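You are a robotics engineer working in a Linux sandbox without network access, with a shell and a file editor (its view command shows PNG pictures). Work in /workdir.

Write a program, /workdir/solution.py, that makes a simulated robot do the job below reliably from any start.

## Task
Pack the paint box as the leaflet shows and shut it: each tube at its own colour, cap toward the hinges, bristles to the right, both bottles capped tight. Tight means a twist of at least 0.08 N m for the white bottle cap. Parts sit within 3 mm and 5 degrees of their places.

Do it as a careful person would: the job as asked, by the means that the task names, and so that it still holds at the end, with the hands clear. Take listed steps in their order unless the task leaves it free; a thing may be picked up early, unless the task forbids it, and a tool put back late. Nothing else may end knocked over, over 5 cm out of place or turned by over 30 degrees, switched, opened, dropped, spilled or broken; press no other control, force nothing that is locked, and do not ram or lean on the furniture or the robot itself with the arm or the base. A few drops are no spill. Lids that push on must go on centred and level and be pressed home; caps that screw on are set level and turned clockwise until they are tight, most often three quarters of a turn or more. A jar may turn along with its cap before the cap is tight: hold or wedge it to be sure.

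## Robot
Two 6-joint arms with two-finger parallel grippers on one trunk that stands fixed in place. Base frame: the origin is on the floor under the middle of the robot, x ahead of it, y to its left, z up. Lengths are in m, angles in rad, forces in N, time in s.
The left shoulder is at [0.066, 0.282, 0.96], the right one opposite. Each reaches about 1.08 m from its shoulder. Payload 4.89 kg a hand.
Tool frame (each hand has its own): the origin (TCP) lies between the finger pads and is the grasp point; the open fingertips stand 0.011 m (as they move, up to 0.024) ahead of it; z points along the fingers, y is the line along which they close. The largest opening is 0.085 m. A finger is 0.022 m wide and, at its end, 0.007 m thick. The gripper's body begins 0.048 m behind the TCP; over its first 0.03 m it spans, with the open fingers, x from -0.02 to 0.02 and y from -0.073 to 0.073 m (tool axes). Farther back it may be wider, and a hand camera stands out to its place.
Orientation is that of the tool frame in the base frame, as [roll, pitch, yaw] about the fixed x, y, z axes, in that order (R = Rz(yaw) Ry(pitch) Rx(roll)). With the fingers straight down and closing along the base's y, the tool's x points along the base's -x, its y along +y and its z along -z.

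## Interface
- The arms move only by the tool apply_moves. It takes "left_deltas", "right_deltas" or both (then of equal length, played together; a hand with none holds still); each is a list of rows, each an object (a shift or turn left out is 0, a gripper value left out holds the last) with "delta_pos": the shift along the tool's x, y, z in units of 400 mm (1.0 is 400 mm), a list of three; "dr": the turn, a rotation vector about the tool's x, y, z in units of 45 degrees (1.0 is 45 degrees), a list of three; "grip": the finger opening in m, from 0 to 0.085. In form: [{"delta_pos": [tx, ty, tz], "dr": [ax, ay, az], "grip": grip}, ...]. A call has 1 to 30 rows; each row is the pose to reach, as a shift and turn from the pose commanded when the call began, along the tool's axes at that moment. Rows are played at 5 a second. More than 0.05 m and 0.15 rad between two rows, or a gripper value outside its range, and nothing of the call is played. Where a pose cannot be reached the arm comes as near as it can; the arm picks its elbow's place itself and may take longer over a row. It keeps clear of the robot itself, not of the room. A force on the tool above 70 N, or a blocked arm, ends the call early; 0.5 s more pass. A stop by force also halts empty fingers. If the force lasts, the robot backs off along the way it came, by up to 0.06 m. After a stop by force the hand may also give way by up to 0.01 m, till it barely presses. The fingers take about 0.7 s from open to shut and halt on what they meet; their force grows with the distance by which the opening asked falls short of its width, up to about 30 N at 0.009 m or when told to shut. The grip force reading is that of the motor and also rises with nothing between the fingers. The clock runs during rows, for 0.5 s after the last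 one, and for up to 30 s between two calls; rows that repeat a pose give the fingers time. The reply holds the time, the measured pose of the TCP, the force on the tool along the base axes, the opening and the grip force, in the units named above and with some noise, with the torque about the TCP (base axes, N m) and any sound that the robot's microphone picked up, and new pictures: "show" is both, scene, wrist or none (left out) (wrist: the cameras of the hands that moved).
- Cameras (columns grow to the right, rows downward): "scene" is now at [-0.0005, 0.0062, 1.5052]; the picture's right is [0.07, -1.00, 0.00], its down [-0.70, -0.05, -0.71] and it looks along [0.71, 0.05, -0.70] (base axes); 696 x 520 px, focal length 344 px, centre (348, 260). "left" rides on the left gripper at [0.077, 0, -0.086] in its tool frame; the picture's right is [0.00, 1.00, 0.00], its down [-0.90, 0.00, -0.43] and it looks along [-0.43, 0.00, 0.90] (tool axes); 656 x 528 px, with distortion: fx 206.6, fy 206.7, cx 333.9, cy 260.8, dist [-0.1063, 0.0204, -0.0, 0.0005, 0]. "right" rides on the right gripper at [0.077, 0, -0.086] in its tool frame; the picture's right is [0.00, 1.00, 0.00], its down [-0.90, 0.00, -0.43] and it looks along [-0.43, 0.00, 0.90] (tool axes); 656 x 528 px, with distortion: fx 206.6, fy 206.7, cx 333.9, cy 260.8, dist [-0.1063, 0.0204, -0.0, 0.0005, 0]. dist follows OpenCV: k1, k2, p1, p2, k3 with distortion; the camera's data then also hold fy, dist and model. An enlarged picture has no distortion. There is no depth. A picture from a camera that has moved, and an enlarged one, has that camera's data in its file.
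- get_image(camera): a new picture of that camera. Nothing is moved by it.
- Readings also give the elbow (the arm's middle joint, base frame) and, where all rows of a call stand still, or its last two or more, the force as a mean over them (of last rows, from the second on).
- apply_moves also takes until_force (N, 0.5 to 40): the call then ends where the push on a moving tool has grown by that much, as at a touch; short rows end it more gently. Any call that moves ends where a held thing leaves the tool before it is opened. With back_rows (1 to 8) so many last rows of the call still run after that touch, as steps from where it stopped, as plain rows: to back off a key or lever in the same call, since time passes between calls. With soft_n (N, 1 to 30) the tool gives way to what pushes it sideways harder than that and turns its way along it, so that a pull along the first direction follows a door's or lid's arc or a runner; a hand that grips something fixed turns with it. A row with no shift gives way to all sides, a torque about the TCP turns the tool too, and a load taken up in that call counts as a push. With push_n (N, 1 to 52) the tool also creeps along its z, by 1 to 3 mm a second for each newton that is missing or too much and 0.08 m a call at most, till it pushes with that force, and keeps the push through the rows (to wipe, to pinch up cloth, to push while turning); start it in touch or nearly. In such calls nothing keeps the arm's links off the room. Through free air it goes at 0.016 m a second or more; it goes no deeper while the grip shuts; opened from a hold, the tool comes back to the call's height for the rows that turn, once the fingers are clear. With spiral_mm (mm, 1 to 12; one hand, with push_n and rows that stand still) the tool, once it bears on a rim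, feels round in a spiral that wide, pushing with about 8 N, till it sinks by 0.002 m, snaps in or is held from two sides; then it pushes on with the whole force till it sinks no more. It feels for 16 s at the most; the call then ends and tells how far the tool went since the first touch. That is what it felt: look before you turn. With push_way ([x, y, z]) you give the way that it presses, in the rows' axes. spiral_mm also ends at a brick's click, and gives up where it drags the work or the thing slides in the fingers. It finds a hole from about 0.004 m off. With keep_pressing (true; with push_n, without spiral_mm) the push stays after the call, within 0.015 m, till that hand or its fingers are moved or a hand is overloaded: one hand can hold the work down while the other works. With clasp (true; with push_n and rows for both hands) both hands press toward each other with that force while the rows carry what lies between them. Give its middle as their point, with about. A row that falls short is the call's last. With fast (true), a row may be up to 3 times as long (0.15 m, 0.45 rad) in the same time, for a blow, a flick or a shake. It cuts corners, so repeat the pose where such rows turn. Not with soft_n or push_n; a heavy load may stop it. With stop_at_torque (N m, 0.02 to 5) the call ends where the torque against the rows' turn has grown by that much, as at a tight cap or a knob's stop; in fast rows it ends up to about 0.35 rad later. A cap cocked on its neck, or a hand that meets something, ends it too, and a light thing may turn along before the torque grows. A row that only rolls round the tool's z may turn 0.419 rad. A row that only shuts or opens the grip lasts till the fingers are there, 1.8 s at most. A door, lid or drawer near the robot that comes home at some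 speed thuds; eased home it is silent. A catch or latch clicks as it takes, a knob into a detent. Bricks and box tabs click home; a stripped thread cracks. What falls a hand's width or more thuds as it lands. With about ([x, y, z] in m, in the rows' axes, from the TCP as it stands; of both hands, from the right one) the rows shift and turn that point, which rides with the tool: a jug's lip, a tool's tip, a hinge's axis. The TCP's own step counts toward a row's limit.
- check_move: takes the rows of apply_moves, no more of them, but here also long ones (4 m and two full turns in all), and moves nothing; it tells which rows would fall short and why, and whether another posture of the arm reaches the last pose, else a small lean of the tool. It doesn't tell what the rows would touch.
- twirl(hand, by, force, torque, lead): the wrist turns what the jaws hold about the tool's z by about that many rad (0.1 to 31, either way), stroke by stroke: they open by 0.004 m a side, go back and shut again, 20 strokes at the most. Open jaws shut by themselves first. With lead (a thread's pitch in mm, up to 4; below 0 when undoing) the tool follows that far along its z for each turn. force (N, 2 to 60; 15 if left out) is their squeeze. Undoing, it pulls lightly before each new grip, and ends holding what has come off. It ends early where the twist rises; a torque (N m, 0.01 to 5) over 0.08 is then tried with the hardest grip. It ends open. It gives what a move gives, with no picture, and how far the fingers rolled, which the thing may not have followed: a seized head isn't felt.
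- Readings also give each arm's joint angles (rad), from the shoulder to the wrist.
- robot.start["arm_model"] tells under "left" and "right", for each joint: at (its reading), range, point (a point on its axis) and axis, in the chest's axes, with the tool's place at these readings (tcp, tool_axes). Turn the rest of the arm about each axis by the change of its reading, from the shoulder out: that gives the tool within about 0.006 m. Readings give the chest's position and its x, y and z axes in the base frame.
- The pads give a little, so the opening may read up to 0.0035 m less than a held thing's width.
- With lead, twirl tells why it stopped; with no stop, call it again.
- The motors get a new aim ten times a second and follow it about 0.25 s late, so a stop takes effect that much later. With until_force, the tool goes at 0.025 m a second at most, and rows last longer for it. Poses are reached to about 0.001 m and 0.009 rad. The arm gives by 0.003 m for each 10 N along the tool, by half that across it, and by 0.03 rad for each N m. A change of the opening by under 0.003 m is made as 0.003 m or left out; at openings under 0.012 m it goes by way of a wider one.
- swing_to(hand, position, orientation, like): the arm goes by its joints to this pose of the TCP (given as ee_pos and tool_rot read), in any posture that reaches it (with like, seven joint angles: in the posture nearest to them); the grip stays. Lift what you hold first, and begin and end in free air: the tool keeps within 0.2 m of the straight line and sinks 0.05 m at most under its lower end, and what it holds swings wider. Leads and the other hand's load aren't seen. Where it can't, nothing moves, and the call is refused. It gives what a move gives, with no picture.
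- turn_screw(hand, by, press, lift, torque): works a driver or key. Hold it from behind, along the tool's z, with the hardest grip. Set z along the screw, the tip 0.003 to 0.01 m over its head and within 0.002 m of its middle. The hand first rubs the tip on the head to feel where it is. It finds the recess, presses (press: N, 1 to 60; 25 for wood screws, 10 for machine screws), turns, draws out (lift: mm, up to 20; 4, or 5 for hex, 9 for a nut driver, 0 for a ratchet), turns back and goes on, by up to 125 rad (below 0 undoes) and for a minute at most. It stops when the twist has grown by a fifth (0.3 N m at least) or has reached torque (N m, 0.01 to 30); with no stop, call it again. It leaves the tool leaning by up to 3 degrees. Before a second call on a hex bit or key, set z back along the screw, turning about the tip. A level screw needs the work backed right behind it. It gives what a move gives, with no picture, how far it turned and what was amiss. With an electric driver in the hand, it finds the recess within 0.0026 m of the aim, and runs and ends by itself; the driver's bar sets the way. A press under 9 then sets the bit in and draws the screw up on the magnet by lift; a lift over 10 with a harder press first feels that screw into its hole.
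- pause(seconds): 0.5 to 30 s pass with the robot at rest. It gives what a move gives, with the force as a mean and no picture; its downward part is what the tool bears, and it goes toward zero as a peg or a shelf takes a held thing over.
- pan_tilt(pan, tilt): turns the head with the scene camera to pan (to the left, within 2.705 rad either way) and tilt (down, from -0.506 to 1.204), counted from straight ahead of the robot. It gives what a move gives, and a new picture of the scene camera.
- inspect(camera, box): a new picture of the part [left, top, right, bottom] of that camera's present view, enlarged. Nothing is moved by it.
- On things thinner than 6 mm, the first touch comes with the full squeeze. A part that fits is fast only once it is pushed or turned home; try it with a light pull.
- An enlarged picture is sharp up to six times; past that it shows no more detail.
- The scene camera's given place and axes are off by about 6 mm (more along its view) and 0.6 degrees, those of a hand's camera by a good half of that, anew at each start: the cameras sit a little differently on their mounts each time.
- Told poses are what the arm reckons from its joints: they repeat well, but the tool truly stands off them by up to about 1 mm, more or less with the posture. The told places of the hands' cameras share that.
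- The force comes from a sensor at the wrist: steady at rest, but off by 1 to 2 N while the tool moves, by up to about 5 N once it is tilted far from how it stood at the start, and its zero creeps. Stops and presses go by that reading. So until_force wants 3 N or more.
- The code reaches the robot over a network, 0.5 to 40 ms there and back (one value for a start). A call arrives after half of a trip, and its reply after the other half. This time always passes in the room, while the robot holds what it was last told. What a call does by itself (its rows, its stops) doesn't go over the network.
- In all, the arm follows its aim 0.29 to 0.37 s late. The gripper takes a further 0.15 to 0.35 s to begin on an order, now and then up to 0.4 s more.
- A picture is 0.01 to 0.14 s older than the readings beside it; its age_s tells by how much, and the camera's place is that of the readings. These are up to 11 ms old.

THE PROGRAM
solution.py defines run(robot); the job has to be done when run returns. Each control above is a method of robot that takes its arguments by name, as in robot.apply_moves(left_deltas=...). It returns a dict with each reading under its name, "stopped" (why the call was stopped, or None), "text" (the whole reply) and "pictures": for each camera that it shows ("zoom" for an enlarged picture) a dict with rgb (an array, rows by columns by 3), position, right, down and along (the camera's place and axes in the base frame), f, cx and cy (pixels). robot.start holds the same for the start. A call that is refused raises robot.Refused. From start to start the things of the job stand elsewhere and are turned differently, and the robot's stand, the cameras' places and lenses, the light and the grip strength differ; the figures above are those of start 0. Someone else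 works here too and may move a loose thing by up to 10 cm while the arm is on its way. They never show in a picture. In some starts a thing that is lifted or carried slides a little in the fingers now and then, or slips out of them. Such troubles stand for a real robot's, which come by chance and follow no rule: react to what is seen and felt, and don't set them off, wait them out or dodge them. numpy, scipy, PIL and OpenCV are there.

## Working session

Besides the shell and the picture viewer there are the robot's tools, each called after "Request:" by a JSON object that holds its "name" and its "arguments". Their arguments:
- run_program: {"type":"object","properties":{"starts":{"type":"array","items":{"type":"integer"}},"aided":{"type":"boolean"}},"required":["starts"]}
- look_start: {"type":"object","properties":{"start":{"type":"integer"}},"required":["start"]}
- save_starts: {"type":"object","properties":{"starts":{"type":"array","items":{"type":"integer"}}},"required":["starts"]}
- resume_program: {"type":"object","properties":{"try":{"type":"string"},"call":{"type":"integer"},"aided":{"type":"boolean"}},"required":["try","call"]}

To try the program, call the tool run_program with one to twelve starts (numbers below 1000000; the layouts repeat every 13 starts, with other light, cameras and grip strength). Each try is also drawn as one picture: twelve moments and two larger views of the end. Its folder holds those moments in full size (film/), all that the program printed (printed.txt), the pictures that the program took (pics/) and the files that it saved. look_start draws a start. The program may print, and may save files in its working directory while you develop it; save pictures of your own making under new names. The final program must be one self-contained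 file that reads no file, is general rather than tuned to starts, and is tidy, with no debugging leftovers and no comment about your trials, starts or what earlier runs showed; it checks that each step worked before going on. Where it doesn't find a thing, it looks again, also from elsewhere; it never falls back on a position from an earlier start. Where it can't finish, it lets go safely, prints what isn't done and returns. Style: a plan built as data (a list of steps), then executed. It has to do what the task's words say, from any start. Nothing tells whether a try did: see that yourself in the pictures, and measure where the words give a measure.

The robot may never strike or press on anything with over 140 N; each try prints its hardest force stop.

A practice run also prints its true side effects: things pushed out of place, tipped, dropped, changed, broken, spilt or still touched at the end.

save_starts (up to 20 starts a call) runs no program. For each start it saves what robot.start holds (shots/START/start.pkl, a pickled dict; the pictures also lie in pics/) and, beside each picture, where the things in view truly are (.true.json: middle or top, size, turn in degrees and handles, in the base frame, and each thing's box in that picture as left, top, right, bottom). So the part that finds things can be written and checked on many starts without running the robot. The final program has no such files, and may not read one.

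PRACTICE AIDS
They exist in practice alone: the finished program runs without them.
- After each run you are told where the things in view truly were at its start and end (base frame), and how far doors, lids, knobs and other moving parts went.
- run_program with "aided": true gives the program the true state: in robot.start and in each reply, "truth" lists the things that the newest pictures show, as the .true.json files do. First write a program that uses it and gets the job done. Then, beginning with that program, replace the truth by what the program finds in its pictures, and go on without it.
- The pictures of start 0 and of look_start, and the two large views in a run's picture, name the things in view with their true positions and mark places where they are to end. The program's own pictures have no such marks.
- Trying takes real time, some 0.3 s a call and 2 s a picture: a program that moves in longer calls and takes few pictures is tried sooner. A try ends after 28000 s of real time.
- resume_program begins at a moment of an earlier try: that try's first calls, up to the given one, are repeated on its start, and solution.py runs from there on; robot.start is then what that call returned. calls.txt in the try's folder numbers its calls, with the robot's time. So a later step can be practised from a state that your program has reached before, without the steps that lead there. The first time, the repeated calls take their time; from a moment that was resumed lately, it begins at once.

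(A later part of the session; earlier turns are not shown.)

View /workdir/tmp/a.png

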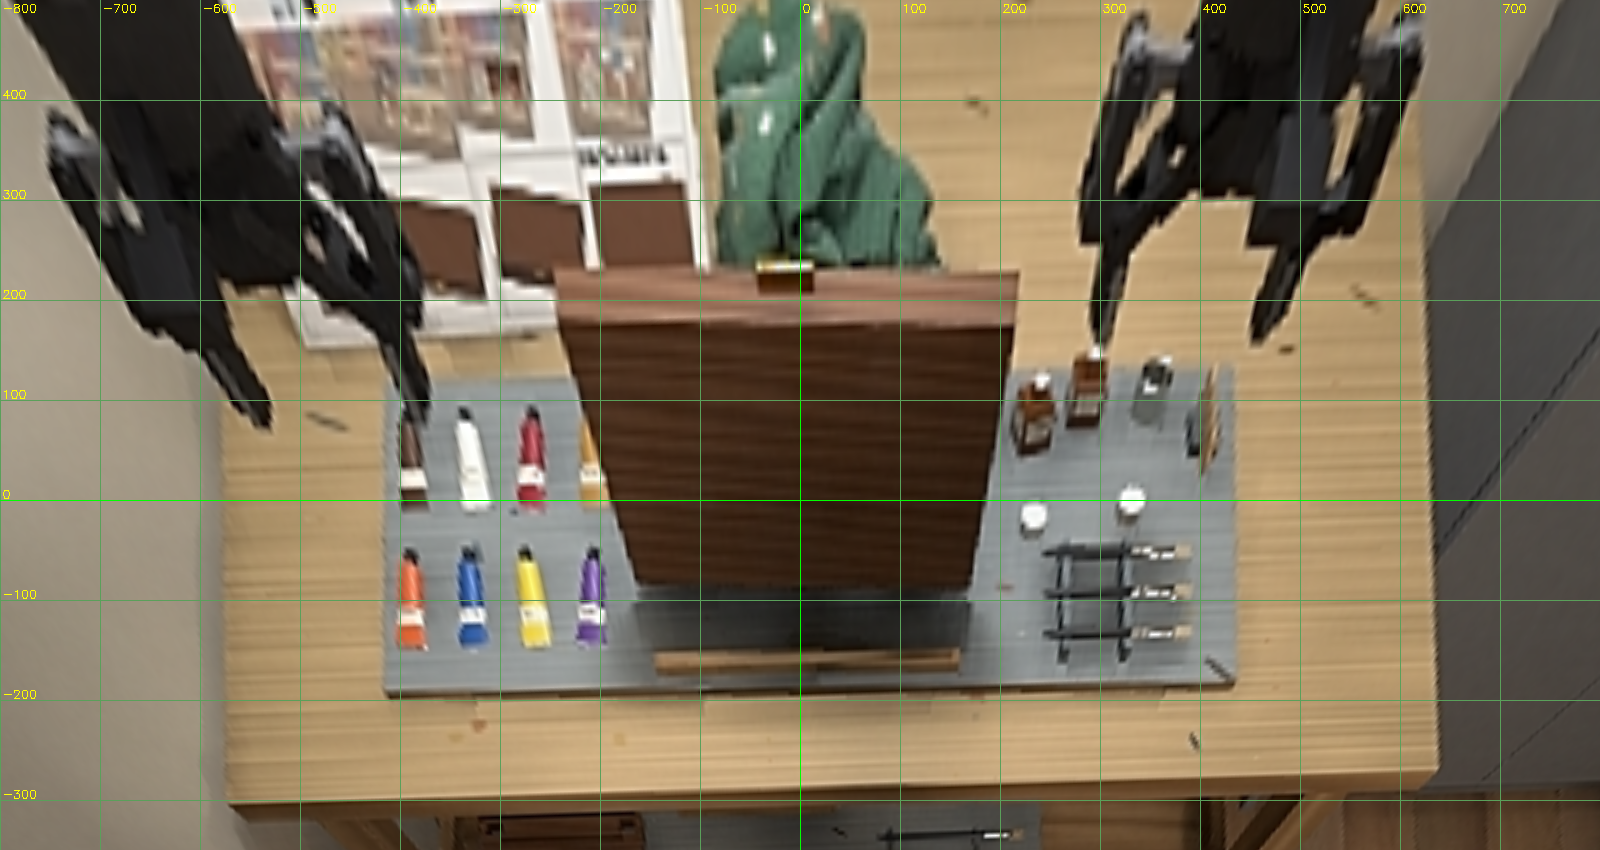

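```bash
cd /workdir; ls; ls dev src runs; wc -l src/* dev/*; cat src/10_geom.py
```

```text
dev
pics
runs
shots
solution.py
src
start0
tmp
dev:
ba.py
build0.sh
e1.py
m0.py
meas.py
mont.py
pfit.py
rig0.py
t1.py
t2.py
t3.py
t4.py
t5.py
t6.py
t7.py
tri.py
xlib.py

runs:
002_start1
003_start1
004_start2
005_start2
006_start2
007_start2
008_start11
008_start2

src:
10_geom.py
20_hand.py
25_shapes.py
30_vision.py
40_kin.py
50_arm.py
  146 src/10_geom.py
   22 src/20_hand.py
   45 src/25_shapes.py
   94 src/30_vision.py
   38 src/40_kin.py
   97 src/50_arm.py
   40 dev/ba.py
    1 dev/build0.sh
   42 dev/e1.py
   19 dev/m0.py
   50 dev/meas.py
   15 dev/mont.py
   30 dev/pfit.py
   16 dev/rig0.py
    8 dev/t1.py
   10 dev/t2.py
    8 dev/t3.py
   23 dev/t4.py
   10 dev/t5.py
   13 dev/t6.py
   19 dev/t7.py
   58 dev/tri.py
   57 dev/xlib.py
  861 total
"""Pack the paint box as its leaflet shows, and shut it.

Things are found by fitting their shapes to the pictures of the hand cameras. Grasps are chosen by
reach and clearance, and every step is checked by eye and by feel before the next one begins.
Shapes are written in mm; everything else is in m and rad, and poses are 4 x 4 matrices.
"""
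import itertools

import cv2
import numpy as np
from scipy.optimize import least_squares
from scipy.spatial import ConvexHull
from scipy.spatial.transform import Rotation

MM = 0.001
DEG = np.pi / 180
UP = np.array([0.0, 0.0, 1.0])


# ---------------------------------------------------------------------------------- geometry

def pose(position=(0, 0, 0), axes=np.eye(3)):
    T = np.eye(4)
    T[:3, :3], T[:3, 3] = axes, position
    return T


def shift(x=0.0, y=0.0, z=0.0):
    return pose((x, y, z))


def turn(axis, angle):
    return pose(axes=Rotation.from_euler(axis, angle).as_matrix())


def nudge(six):
    """The pose of a shift followed by a rotation vector."""
    return pose(six[:3], Rotation.from_rotvec(six[3:6]).as_matrix())


def six_of(T):
    return np.r_[T[:3, 3], Rotation.from_matrix(T[:3, :3]).as_rotvec()]


def inv(T):
    return pose(-T[:3, :3].T @ T[:3, 3], T[:3, :3].T)


def apply(T, points):
    return np.asarray(points) @ T[:3, :3].T + T[:3, 3]


def unit(v):
    return v / np.maximum(np.linalg.norm(v, axis=-1, keepdims=True), 1e-12)


def gap(A, B):
    """Distance and angle between two poses."""
    six = six_of(inv(A) @ B)
    return np.linalg.norm(six[:3]), np.linalg.norm(six[3:])


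def heading(T):
    return np.arctan2(T[1, 0], T[0, 0])


class Solid:
    """A convex body of one colour, given by its corners in mm."""

    def __init__(self, corners, colour=None):
        hull = ConvexHull(np.asarray(corners, float) * MM)
        self.corners, self.colour = hull.points[hull.vertices], colour
        self.planes = hull.equations[np.unique(hull.equations.round(6), axis=0, return_index=True)[1]]
        self.edges = []
        for face, others in enumerate(hull.neighbors):
            for corner, other in enumerate(others):
                normals = hull.equations[[face, other], :3]
                if other > face and normals[0] @ normals[1] < 0.99999:
                    self.edges.append(np.r_[hull.points[np.delete(hull.simplices[face], corner)], normals])


def block(xs, ys, zs, colour=None):
    return Solid(list(itertools.product(xs, ys, zs)), colour)


def ring(axis, at, half_a, half_b=None, sides=24):
    """The corners of an ellipse round an axis (0, 1 or 2), at a place along that axis."""
    angles = np.arange(sides) * 2 * np.pi / sides
    flat = np.c_[half_a * np.cos(angles), (half_a if half_b is None else half_b) * np.sin(angles)]
    return np.insert(flat, axis, at, axis=1)


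def lathe(axis, colour, *sections):
    return Solid(np.vstack([ring(axis, *section) for section in sections]), colour)


def spread(start, end, spacing):
    count = max(1, int(round(np.linalg.norm(end - start) / spacing)))
    return start + (end - start) * ((np.arange(count) + 0.5) / count)[:, None]


class Shape:
    """A rigid thing made of convex solids, with sample points along its edges."""

    def __init__(self, solids, spacing=2 * MM):
        self.solids = solids
        self.corners = np.vstack([solid.corners for solid in solids])
        self.planes = np.vstack([solid.planes for solid in solids])
        self.first = np.cumsum([0] + [len(solid.planes) for solid in solids[:-1]])
        self.low = np.array([solid.corners.min(0) for solid in solids])
        self.high = np.array([solid.corners.max(0) for solid in solids])
        rows = [np.r_[point, unit(edge[1] - edge[0]), edge[2], edge[3], index]
                for index, solid in enumerate(solids) for edge in solid.edges
                for point in spread(edge[0], edge[1], spacing)]
        self.points, self.tangents, self.side_a, self.side_b, owner = np.split(np.array(rows), [3, 6, 9, 12], axis=1)
        self.owner = owner[:, 0].astype(int)
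        self.crease = np.sum(self.side_a * self.side_b, axis=1) < np.cos(28 * DEG)

    def cast(self, eye, rays):
        """For rays from one point: how far along each the shape is met, on which solid, and its normal there."""
        reach, which, normal = np.full(len(rays), np.inf), np.full(len(rays), -1), np.zeros((len(rays), 3))
        ways = unit(rays)
        for index, solid in enumerate(self.solids):
            middle = (self.low[index] + self.high[index]) / 2 - eye
            radius = np.linalg.norm(self.high[index] - self.low[index]) / 2
            near = np.flatnonzero(middle @ middle - np.maximum(ways @ middle, 0) ** 2 < radius ** 2)
            if len(near) == 0:
                continue
            slope = rays[near] @ solid.planes[:, :3].T
            slope[np.abs(slope) < 1e-12] = 1e-12
            at = -(solid.planes[:, :3] @ eye + solid.planes[:, 3]) / slope
            entries = np.where(slope < 0, at, -np.inf)
            enter, leave = entries.max(1), np.where(slope > 0, at, np.inf).min(1)
            met = (enter < leave) & (enter > 0) & (enter < reach[near])
            reach[near[met]], which[near[met]] = enter[met], index
            normal[near[met]] = solid.planes[entries[met].argmax(1), :3]
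        return reach, which, normal

    def clearance(self, points, limit=0.02):
        """About how far each point is outside the shape (negative inside), counted up to a limit."""
        result = np.full(len(points), limit)
        low, high = points.min(0) - limit, points.max(0) + limit
        for index in np.flatnonzero(np.all((self.high > low) & (self.low < high), axis=1)):
            planes = self.solids[index].planes
            result = np.minimum(result, (points @ planes[:, :3].T + planes[:, 3]).max(1))
        return result
```

```bash
cd /workdir; cat src/20_hand.py src/25_shapes.py src/30_vision.py
```

```text
# ---------------------------------------------------------------------------------- the hand

OPEN = 0.085
MOUNT = pose((0.077, 0, -0.086)) @ turn('y', -25.5 * DEG) @ turn('z', 90 * DEG)


def tip_ahead(width):
    """How far the fingertips stand ahead of the TCP at an opening."""
    return np.sqrt(0.05715 ** 2 - (width / 2 - 0.0049) ** 2) - 0.0326


def finger_screen(width):
    """What of the gripper hides things from its own camera."""
    half, tip = width / 2 / MM, tip_ahead(width) / MM
    solids = [block((-24, 24), (-75, 75), (-70, -44))]
    for side in (-1, 1):
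        solids.append(block((-12.5, 12.5), (side * (half - 1), side * (half + 16)), (-45, tip + 1.5)))
        solids.append(Solid([(x, side * y, z) for x in (-21, 21) for y, z in
                             ((half - 1, tip - 33), (half + 38, tip - 33), (75, -60), (3, -60))]))
    return Shape(solids, spacing=1)


# ---------------------------------------------------------------------------------- the things

def bevelled(half, bevel, colour):
    """A block about the origin with its edges taken off."""
    return Solid([np.array(signs) * (np.array(half) - bevel * (np.arange(3) != axis))
                  for signs in itertools.product((-1, 1), repeat=3) for axis in range(3)], colour)


def wall(axis, colour, outer, inner, ends, sides=24):
    """A hollow cylinder, as staves."""
    rings = [ring(axis, at, radius, sides=sides) for at in ends for radius in (outer, inner)]
    return [Solid([points[i + k - 1] for points in rings for k in (0, 1)], colour) for i in range(sides)]


SLOTS = -126.9 + 36.25 * np.arange(8)
BAR_NOTCH, DIVIDER_GROOVE, RACKS, NOTCHES = 13.2, 10.55, (-124.5, -67.7), (-28, -54, -80)
SOCKETS, SOCKET_ROW = (40.4, 83.7, 129.5), -54


def box_shape():
    """The box without its lid: x runs to its right, y toward its hinges, z up from its underside."""
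    solids = [block((-160, 160), (-102, 102), (0, 6), 'walnut'), block((-152, 152), (-14, -2), (6, 24), 'beech')]
    for side in (-1, 1):
        ends = (side * 146, side * 152)
        solids += [block((-160, 160), (side * 94, side * 102), (0, 38), 'walnut'),
                   block((side * 152, side * 160), (-102, 102), (0, 38), 'walnut'),
                   block(ends, (BAR_NOTCH - 14.5, BAR_NOTCH + 14.5), (18, 22.3), 'beech')]
        solids += [block(ends, (BAR_NOTCH + s * 6.5, BAR_NOTCH + s * 14.5), (18, 33), 'beech') for s in (-1, 1)]
        solids += [block((DIVIDER_GROOVE + side * 2.45, DIVIDER_GROOVE + side * 6.95), ys, (6, 30), 'beech')
                   for ys in ((-22, -14), (-94, -86))]
    solids += [block((x - 1.4, x + 1.4), (-2, 94), (6, 13), 'beech') for x in -145 + 36.25 * np.arange(9)]
    teeth = np.r_[-14, [y + s * 5.3 for y in NOTCHES for s in (1, -1)], -94].reshape(-1, 2)
    for x in RACKS:
        solids += [block((x - 3.45, x + 3.45), ys, (6, top), 'beech')
                   for ys, top in [((-94, -14), 26)] + [(ys, 31) for ys in teeth]]
    webs = np.r_[17.5, [x + s * 16.6 for x in SOCKETS for s in (-1, 1)], 152].reshape(-1, 2)
    solids += [block(xs, (-94, -14), (6, 18), 'beech') for xs in webs]
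    solids += [block((17.5, 152), (SOCKET_ROW + s * 16.6, SOCKET_ROW + s * 40), (6, 18), 'beech') for s in (-1, 1)]
    rim = ring(2, 0, 16.7)[:, :2]
    for a, b in zip(rim, np.roll(rim, 1, axis=0)):
        corners = a, b, a * 16.8 / np.abs(a).max(), b * 16.8 / np.abs(b).max()
        solids.append(Solid([(x + SOCKETS[0], y + SOCKET_ROW, z) for x, y in corners for z in (6, 18)], 'beech'))
    return Shape(solids)


# ---------------------------------------------------------------------------------- pictures

class View:
    """An enlarged picture with its camera, and with what hides things in it."""

    def __init__(self, picture, camera, screens=()):
        self.rgb, self.camera, self.screens = picture['rgb'], camera, list(screens)
        self.f, self.centre = picture['f'], np.array([picture['cx'], picture['cy']]) - 0.5
        self.size = np.array(self.rgb.shape[1::-1])
        self.tones = cv2.GaussianBlur(np.sqrt(self.rgb.astype(np.float32) + 4), (0, 0), 0.9)

    def project(self, points, camera=None):
        local = apply(inv(self.camera if camera is None else camera), points)
        return local[..., :2] / np.maximum(local[..., 2:], 1e-3) * self.f + self.centre

    def rays(self, pixels):
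        flat = (np.asarray(pixels, float) - self.centre) / self.f
        return np.concatenate([flat, np.ones_like(flat[..., :1])], axis=-1) @ self.camera[:3, :3].T

    def lift(self, pixels, height):
        """Where the rays through these pixels come down to a height."""
        rays = self.rays(pixels)
        return self.camera[:3, 3] + rays * (height - self.camera[2, 3]) / np.minimum(rays[..., 2:], -1e-3)

    def inside(self, pixels, border=3):
        return np.all((pixels > border) & (pixels < self.size - 1 - border), axis=-1)

    def open_to(self, points, but=None):
        """Which points are in the picture and behind none of its screens."""
        free = self.inside(self.project(points))
        for shape, T in self.screens:
            if shape is not but and free.any():
                eye = apply(inv(T), self.camera[:3, 3])
                free[free] = shape.cast(eye, apply(inv(T), points[free]) - eye)[0] > 0.997
        return free


def sample(image, pixels):
    pixels = pixels.astype(np.float32)
    return cv2.remap(image, pixels[..., 0], pixels[..., 1], cv2.INTER_LINEAR, borderMode=cv2.BORDER_REPLICATE)


def outline(view, shape, T, most=1500, screened=True):
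    """The edge points of a shape that should show in a view: their indices, pixels and normals in the picture."""
    eye = apply(inv(T), view.camera[:3, 3])
    rays = shape.points - eye
    face_a, face_b = np.sum(rays * shape.side_a, axis=1) < 0, np.sum(rays * shape.side_b, axis=1) < 0
    index = np.flatnonzero((face_a != face_b) | (face_a & shape.crease))
    index = index[view.inside(view.project(apply(T, shape.points[index])))]
    index = index[::1 + len(index) // (3 * most)]
    rays, across = rays[index], unit(np.cross(rays[index], shape.tangents[index])) * 0.25 * MM
    length = np.linalg.norm(rays, axis=1)
    reach, which, normal = (np.stack(np.split(found, 2)) for found in shape.cast(eye, np.r_[rays + across, rays - across]))
    depth = (np.minimum(reach, 9) - 1) * length
    colours = np.array([solid.colour for solid in shape.solids] + ['nothing'])[which]
    differs = (colours[0] != colours[1]) | (np.sum(normal[0] * normal[1], axis=1) < 0.88)
    keep = (depth.min(0) > -2.5 * MM) & (depth.max(0) > -0.6 * MM) & (which.max(0) >= 0)
    keep &= differs | (np.abs(depth[0] - depth[1]) > 3 * MM)
    if screened and keep.any():
        keep[keep] = view.open_to(apply(T, shape.points[index[keep]]), but=shape)
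    index, across = index[keep], across[keep]
    pixels = view.project(apply(T, shape.points[index]))
    along = unit(view.project(apply(T, shape.points[index] + shape.tangents[index] * MM)) - pixels)
    normals = along[:, ::-1] * (1, -1)
    ahead = view.project(apply(T, shape.points[index] + across)) - pixels
    return index, pixels, normals * np.sign(np.sum(normals * ahead, axis=1))[:, None], colours[:, keep]


def match(view, shape, T, reach, most=1500):
    """Pair a shape's edge points with the nearest clear edges of a view, up to `reach` m away."""
    index, pixels, normals, _ = outline(view, shape, T, most)
    if len(index) == 0:
        return index, pixels, normals, np.zeros(0)
    depth = apply(inv(view.camera) @ T, shape.points[index])[:, 2]
    span = max(2.5, reach * view.f / np.median(depth))
    steps = np.arange(-np.ceil(span) - 2, np.ceil(span) + 3)
    line = pixels[:, None] + steps[:, None] * normals[:, None]
    aside = normals[:, None, ::-1] * (1.5, -1.5)
    tones = (sample(view.tones, line) + sample(view.tones, line + aside) + sample(view.tones, line - aside)) / 3
    slope = np.linalg.norm(tones[:, 2:] - tones[:, :-2], axis=2) / 2
    peak = (slope[:, 1:-1] >= slope[:, :-2]) & (slope[:, 1:-1] > slope[:, 2:])
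    merit = peak * np.sqrt(slope[:, 1:-1]) * np.exp(-0.7 * (steps[2:-2] / span) ** 2)
    best, rows = merit.argmax(1) + 1, np.arange(len(index))
    before, top, after = (slope[rows, best + k] for k in (-1, 0, 1))
    offset = steps[best + 1] + np.clip(0.5 * (before - after) / np.minimum(before - 2 * top + after, -1e-6), -1, 1)
    weight = np.clip((top - 0.06) / 0.25, 0, 1) * (merit.max(1) > 0)
    return index, pixels + offset[:, None] * normals, normals, weight


def camera_pose(picture):
    axes = np.stack([picture['right'], picture['down'], picture['along']], axis=1)
    return pose(picture['position'], Rotation.from_matrix(axes).as_matrix())
```

```bash
cd /workdir; cat src/40_kin.py src/50_arm.py dev/rig0.py dev/build0.sh
```

```text
# ---------------------------------------------------------------------------------- the arms' reach

class Linkage:
    """An arm's joints for a pose of its tool, with the elbow up and the wrist turned outward."""

    def __init__(self, model, chest):
        points, axes = np.array(model['point']), np.array(model['axis'])
        self.base = points[0] + chest
        self.side = np.sign(points[0, 1])
        across = axes[1]

        def planar(v):
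            return np.linalg.norm(v - across * (v @ across))

        self.upper, self.fore = planar(points[3] - points[1]), planar(points[4] - points[3])
        wrist = points[6] + axes[6] * ((points[5] - points[6]) @ axes[6])
        self.offset = (wrist - points[0]) @ across
        self.knuckle = planar(wrist - points[4])
        self.tool = np.linalg.norm(wrist - model['tcp'])

    def solve(self, T):
        """(spare reach, wrist roll, wrist swing, elbow, first wrist joint, wrist centre), or None."""
        wrist = T[:3, 3] - self.tool * T[:3, 2]
        flat = wrist[:2] - self.base[:2]
        if np.linalg.norm(flat) < 1.2 * abs(self.offset):
            return None
        pan = np.arctan2(flat[1], flat[0]) - np.arcsin(self.offset / np.linalg.norm(flat))
        across = np.array([-np.sin(pan), np.cos(pan), 0])
        outward = unit(np.cross(T[:3, 2], across))
        joint = wrist - self.offset * across - self.knuckle * outward
        length = np.linalg.norm(joint - self.base)
        way = (joint - self.base) / length
        along = min((self.upper ** 2 - self.fore ** 2 + length ** 2) / (2 * length), self.upper)
        elbow = self.base + way * along + np.cross(way, across) * np.sqrt(self.upper ** 2 - along ** 2)
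        roll = np.arctan2(outward @ T[:3, 1], -outward @ T[:3, 0])
        return self.upper + self.fore - length, roll, np.arcsin(T[:3, 2] @ across), elbow, joint, wrist


# ---------------------------------------------------------------------------------- moving an arm

class Trouble(Exception):
    """A step did not go as it should."""


def tool_pose(position, yaw=0.0, lean=(0.0, 0.0)):
    """Fingers down, turned by yaw, then leant by a level rotation vector."""
    return pose(position, Rotation.from_rotvec([*lean, 0]).as_matrix() @ turn('z', yaw)[:3, :3] @ np.diag([-1.0, 1, -1]))


def yaw_and_lean(T):
    axis = np.cross(-UP, T[:3, 2])
    lean = unit(axis) * np.arctan2(np.linalg.norm(axis), -T[2, 2])
    upright = Rotation.from_rotvec(-lean).as_matrix() @ T[:3, :3]
    return np.arctan2(-upright[0, 1], upright[1, 1]), lean[:2]


class Arm:
    def __init__(self, rig, name):
        self.rig, self.name = rig, name
        self.linkage = Linkage(rig.state['arm_model'][name], np.array(rig.state['chest position']))
        self.aim = self.pose
        self.mount = MOUNT.copy()

    def read(self, what):
        return np.array(self.rig.state[f'{self.name}_{what}'])

    @property
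    def pose(self):
        return pose(self.read('ee_pos'), Rotation.from_euler('xyz', self.read('tool_rot')).as_matrix())

    @property
    def width(self):
        return float(self.read('gripper_width'))

    def reaches(self, T, spare=0.012):
        joints = self.linkage.solve(T)
        return joints is not None and joints[0] > spare and abs(joints[1]) < 2.9 and abs(joints[2]) < 1.25

    def between(self, A, B, step=0.045, swing=0.135):
        """Poses from A to B, round the way that the wrist's range allows."""
        (yaw_a, lean_a), (yaw_b, lean_b) = yaw_and_lean(A), yaw_and_lean(B)
        change = (yaw_b - yaw_a + np.pi) % (2 * np.pi) - np.pi
        ends = self.linkage.solve(A), self.linkage.solve(B)
        if ends[0] is not None and ends[1] is not None:
            change += 2 * np.pi * np.round((ends[0][1] - ends[1][1] - change) / (2 * np.pi))
        angle = np.hypot(change, np.linalg.norm(lean_b - lean_a)) * (1 + 0.3 * np.linalg.norm([lean_a, lean_b], axis=1).max())
        count = int(np.ceil(max(gap(A, B)[0] / step, angle / swing, 1)))
        return [tool_pose(A[:3, 3] + (B[:3, 3] - A[:3, 3]) * part, yaw_a + change * part, lean_a + (lean_b - lean_a) * part)
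                for part in np.arange(1, count + 1) / count]

    def path(self, *poses, **limits):
        return [T for A, B in zip((self.aim,) + poses, poses) for T in self.between(A, B, **limits)]

    def rows(self, poses, grip=None):
        rows = []
        for T in poses:
            six = six_of(inv(self.aim) @ T)
            rows.append({'delta_pos': (six[:3] / 0.4).tolist(), 'dr': (six[3:] / (45 * DEG)).tolist()})
            if grip is not None:
                rows[-1]['grip'] = float(np.clip(grip, 0, OPEN))
        return rows

    def play(self, poses, grip=None, **options):
        """Run through poses; returns why the arm stopped early, or None."""
        poses = list(poses)
        while poses:
            count = next((i for i, T in enumerate(poses[:30]) if gap(self.aim, T)[1] > 2.9), 30)
            part, poses = poses[:count], poses[count:]
            reply = self.rig.call('apply_moves', **{self.name + '_deltas': self.rows(part, grip)}, **options)
            if reply['stopped'] or gap(part[-1], self.pose)[0] > 0.012:
                self.aim = self.pose
                return reply['stopped'] or 'fell short'
            self.aim = part[-1]
        return None

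    def settle(self, grip=None, rows=1):
        self.play([self.aim] * rows, grip)

    def look(self, points, margin=0.01):
        """An enlarged picture that holds these points."""
        local = apply(inv(self.pose @ self.mount), points)
        depth = np.maximum(local[:, 2:], 0.03)
        lens = self.rig.lenses[self.name]
        centre, size = np.array([lens['cx'], lens['cy']]), np.array(lens['rgb'].shape[1::-1])
        low, high = ((local[:, :2] - margin) / depth).min(0), ((local[:, :2] + margin) / depth).max(0)
        half = np.clip(np.max((high - low) * lens['f'] / size), 1 / 6, 1) * size / 2
        middle = np.clip((low + high) / 2 * lens['f'] + centre, half, size - half)
        box = np.round(np.r_[middle - half, middle + half]).astype(int).tolist()
        picture = self.rig.robot.inspect(camera=self.name, box=box)['pictures']['zoom']
        tool = camera_pose(picture) @ inv(MOUNT)
        view = View(picture, tool @ self.mount, [(finger_screen(self.width), tool)])
        view.tool = tool
        return view
import pickle
class Rig:
    def __init__(s,robot):
        s.robot=robot; s.state=dict(robot.start); s.lenses=robot.start['pictures']
        s.left=Arm(s,'left'); s.right=Arm(s,'right')
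    def call(s,what,**kw):
        r=getattr(s.robot,what)(**kw); s.state.update(r); s.reply=r
        extra=[l for l in r['text'].split('\n') if not l.startswith(('left','right','time','chest','head'))]
        if extra: print('   >',r['time'],' | '.join(extra)[:230])
        return r
def save(v,name):
    pickle.dump(dict(rgb=v.rgb,f=v.f,cx=v.centre[0]+.5,cy=v.centre[1]+.5,position=(v.tool@MOUNT)[:3,3],right=(v.tool@MOUNT)[:3,0],down=(v.tool@MOUNT)[:3,1],along=(v.tool@MOUNT)[:3,2]),open(name+'.pkl','wb')); cv2.imwrite(name+'.png',v.rgb[...,::-1])
def orb(P,yaw,el,d):
    return pose(P)@turn('z',yaw*DEG)@turn('y',(el-90)*DEG)@shift(z=d)@pose(axes=np.array([[0,1,0],[1,0,0],[0,0,-1.]]))@inv(MOUNT)
def say(a,tag=''):
    print(tag,a.rig.state['time'],(a.pose[:3,3]*1000).round(1),'err',((a.pose-a.aim)[:3,3]*1000).round(1),'F',a.read('force'),'M',a.read('wrist_torque'),'w',a.width,a.read('gripper_force'))
cat src/10_geom.py src/20_hand.py src/30_vision.py src/40_kin.py src/50_arm.py dev/rig0.py $1 > solution.py
```

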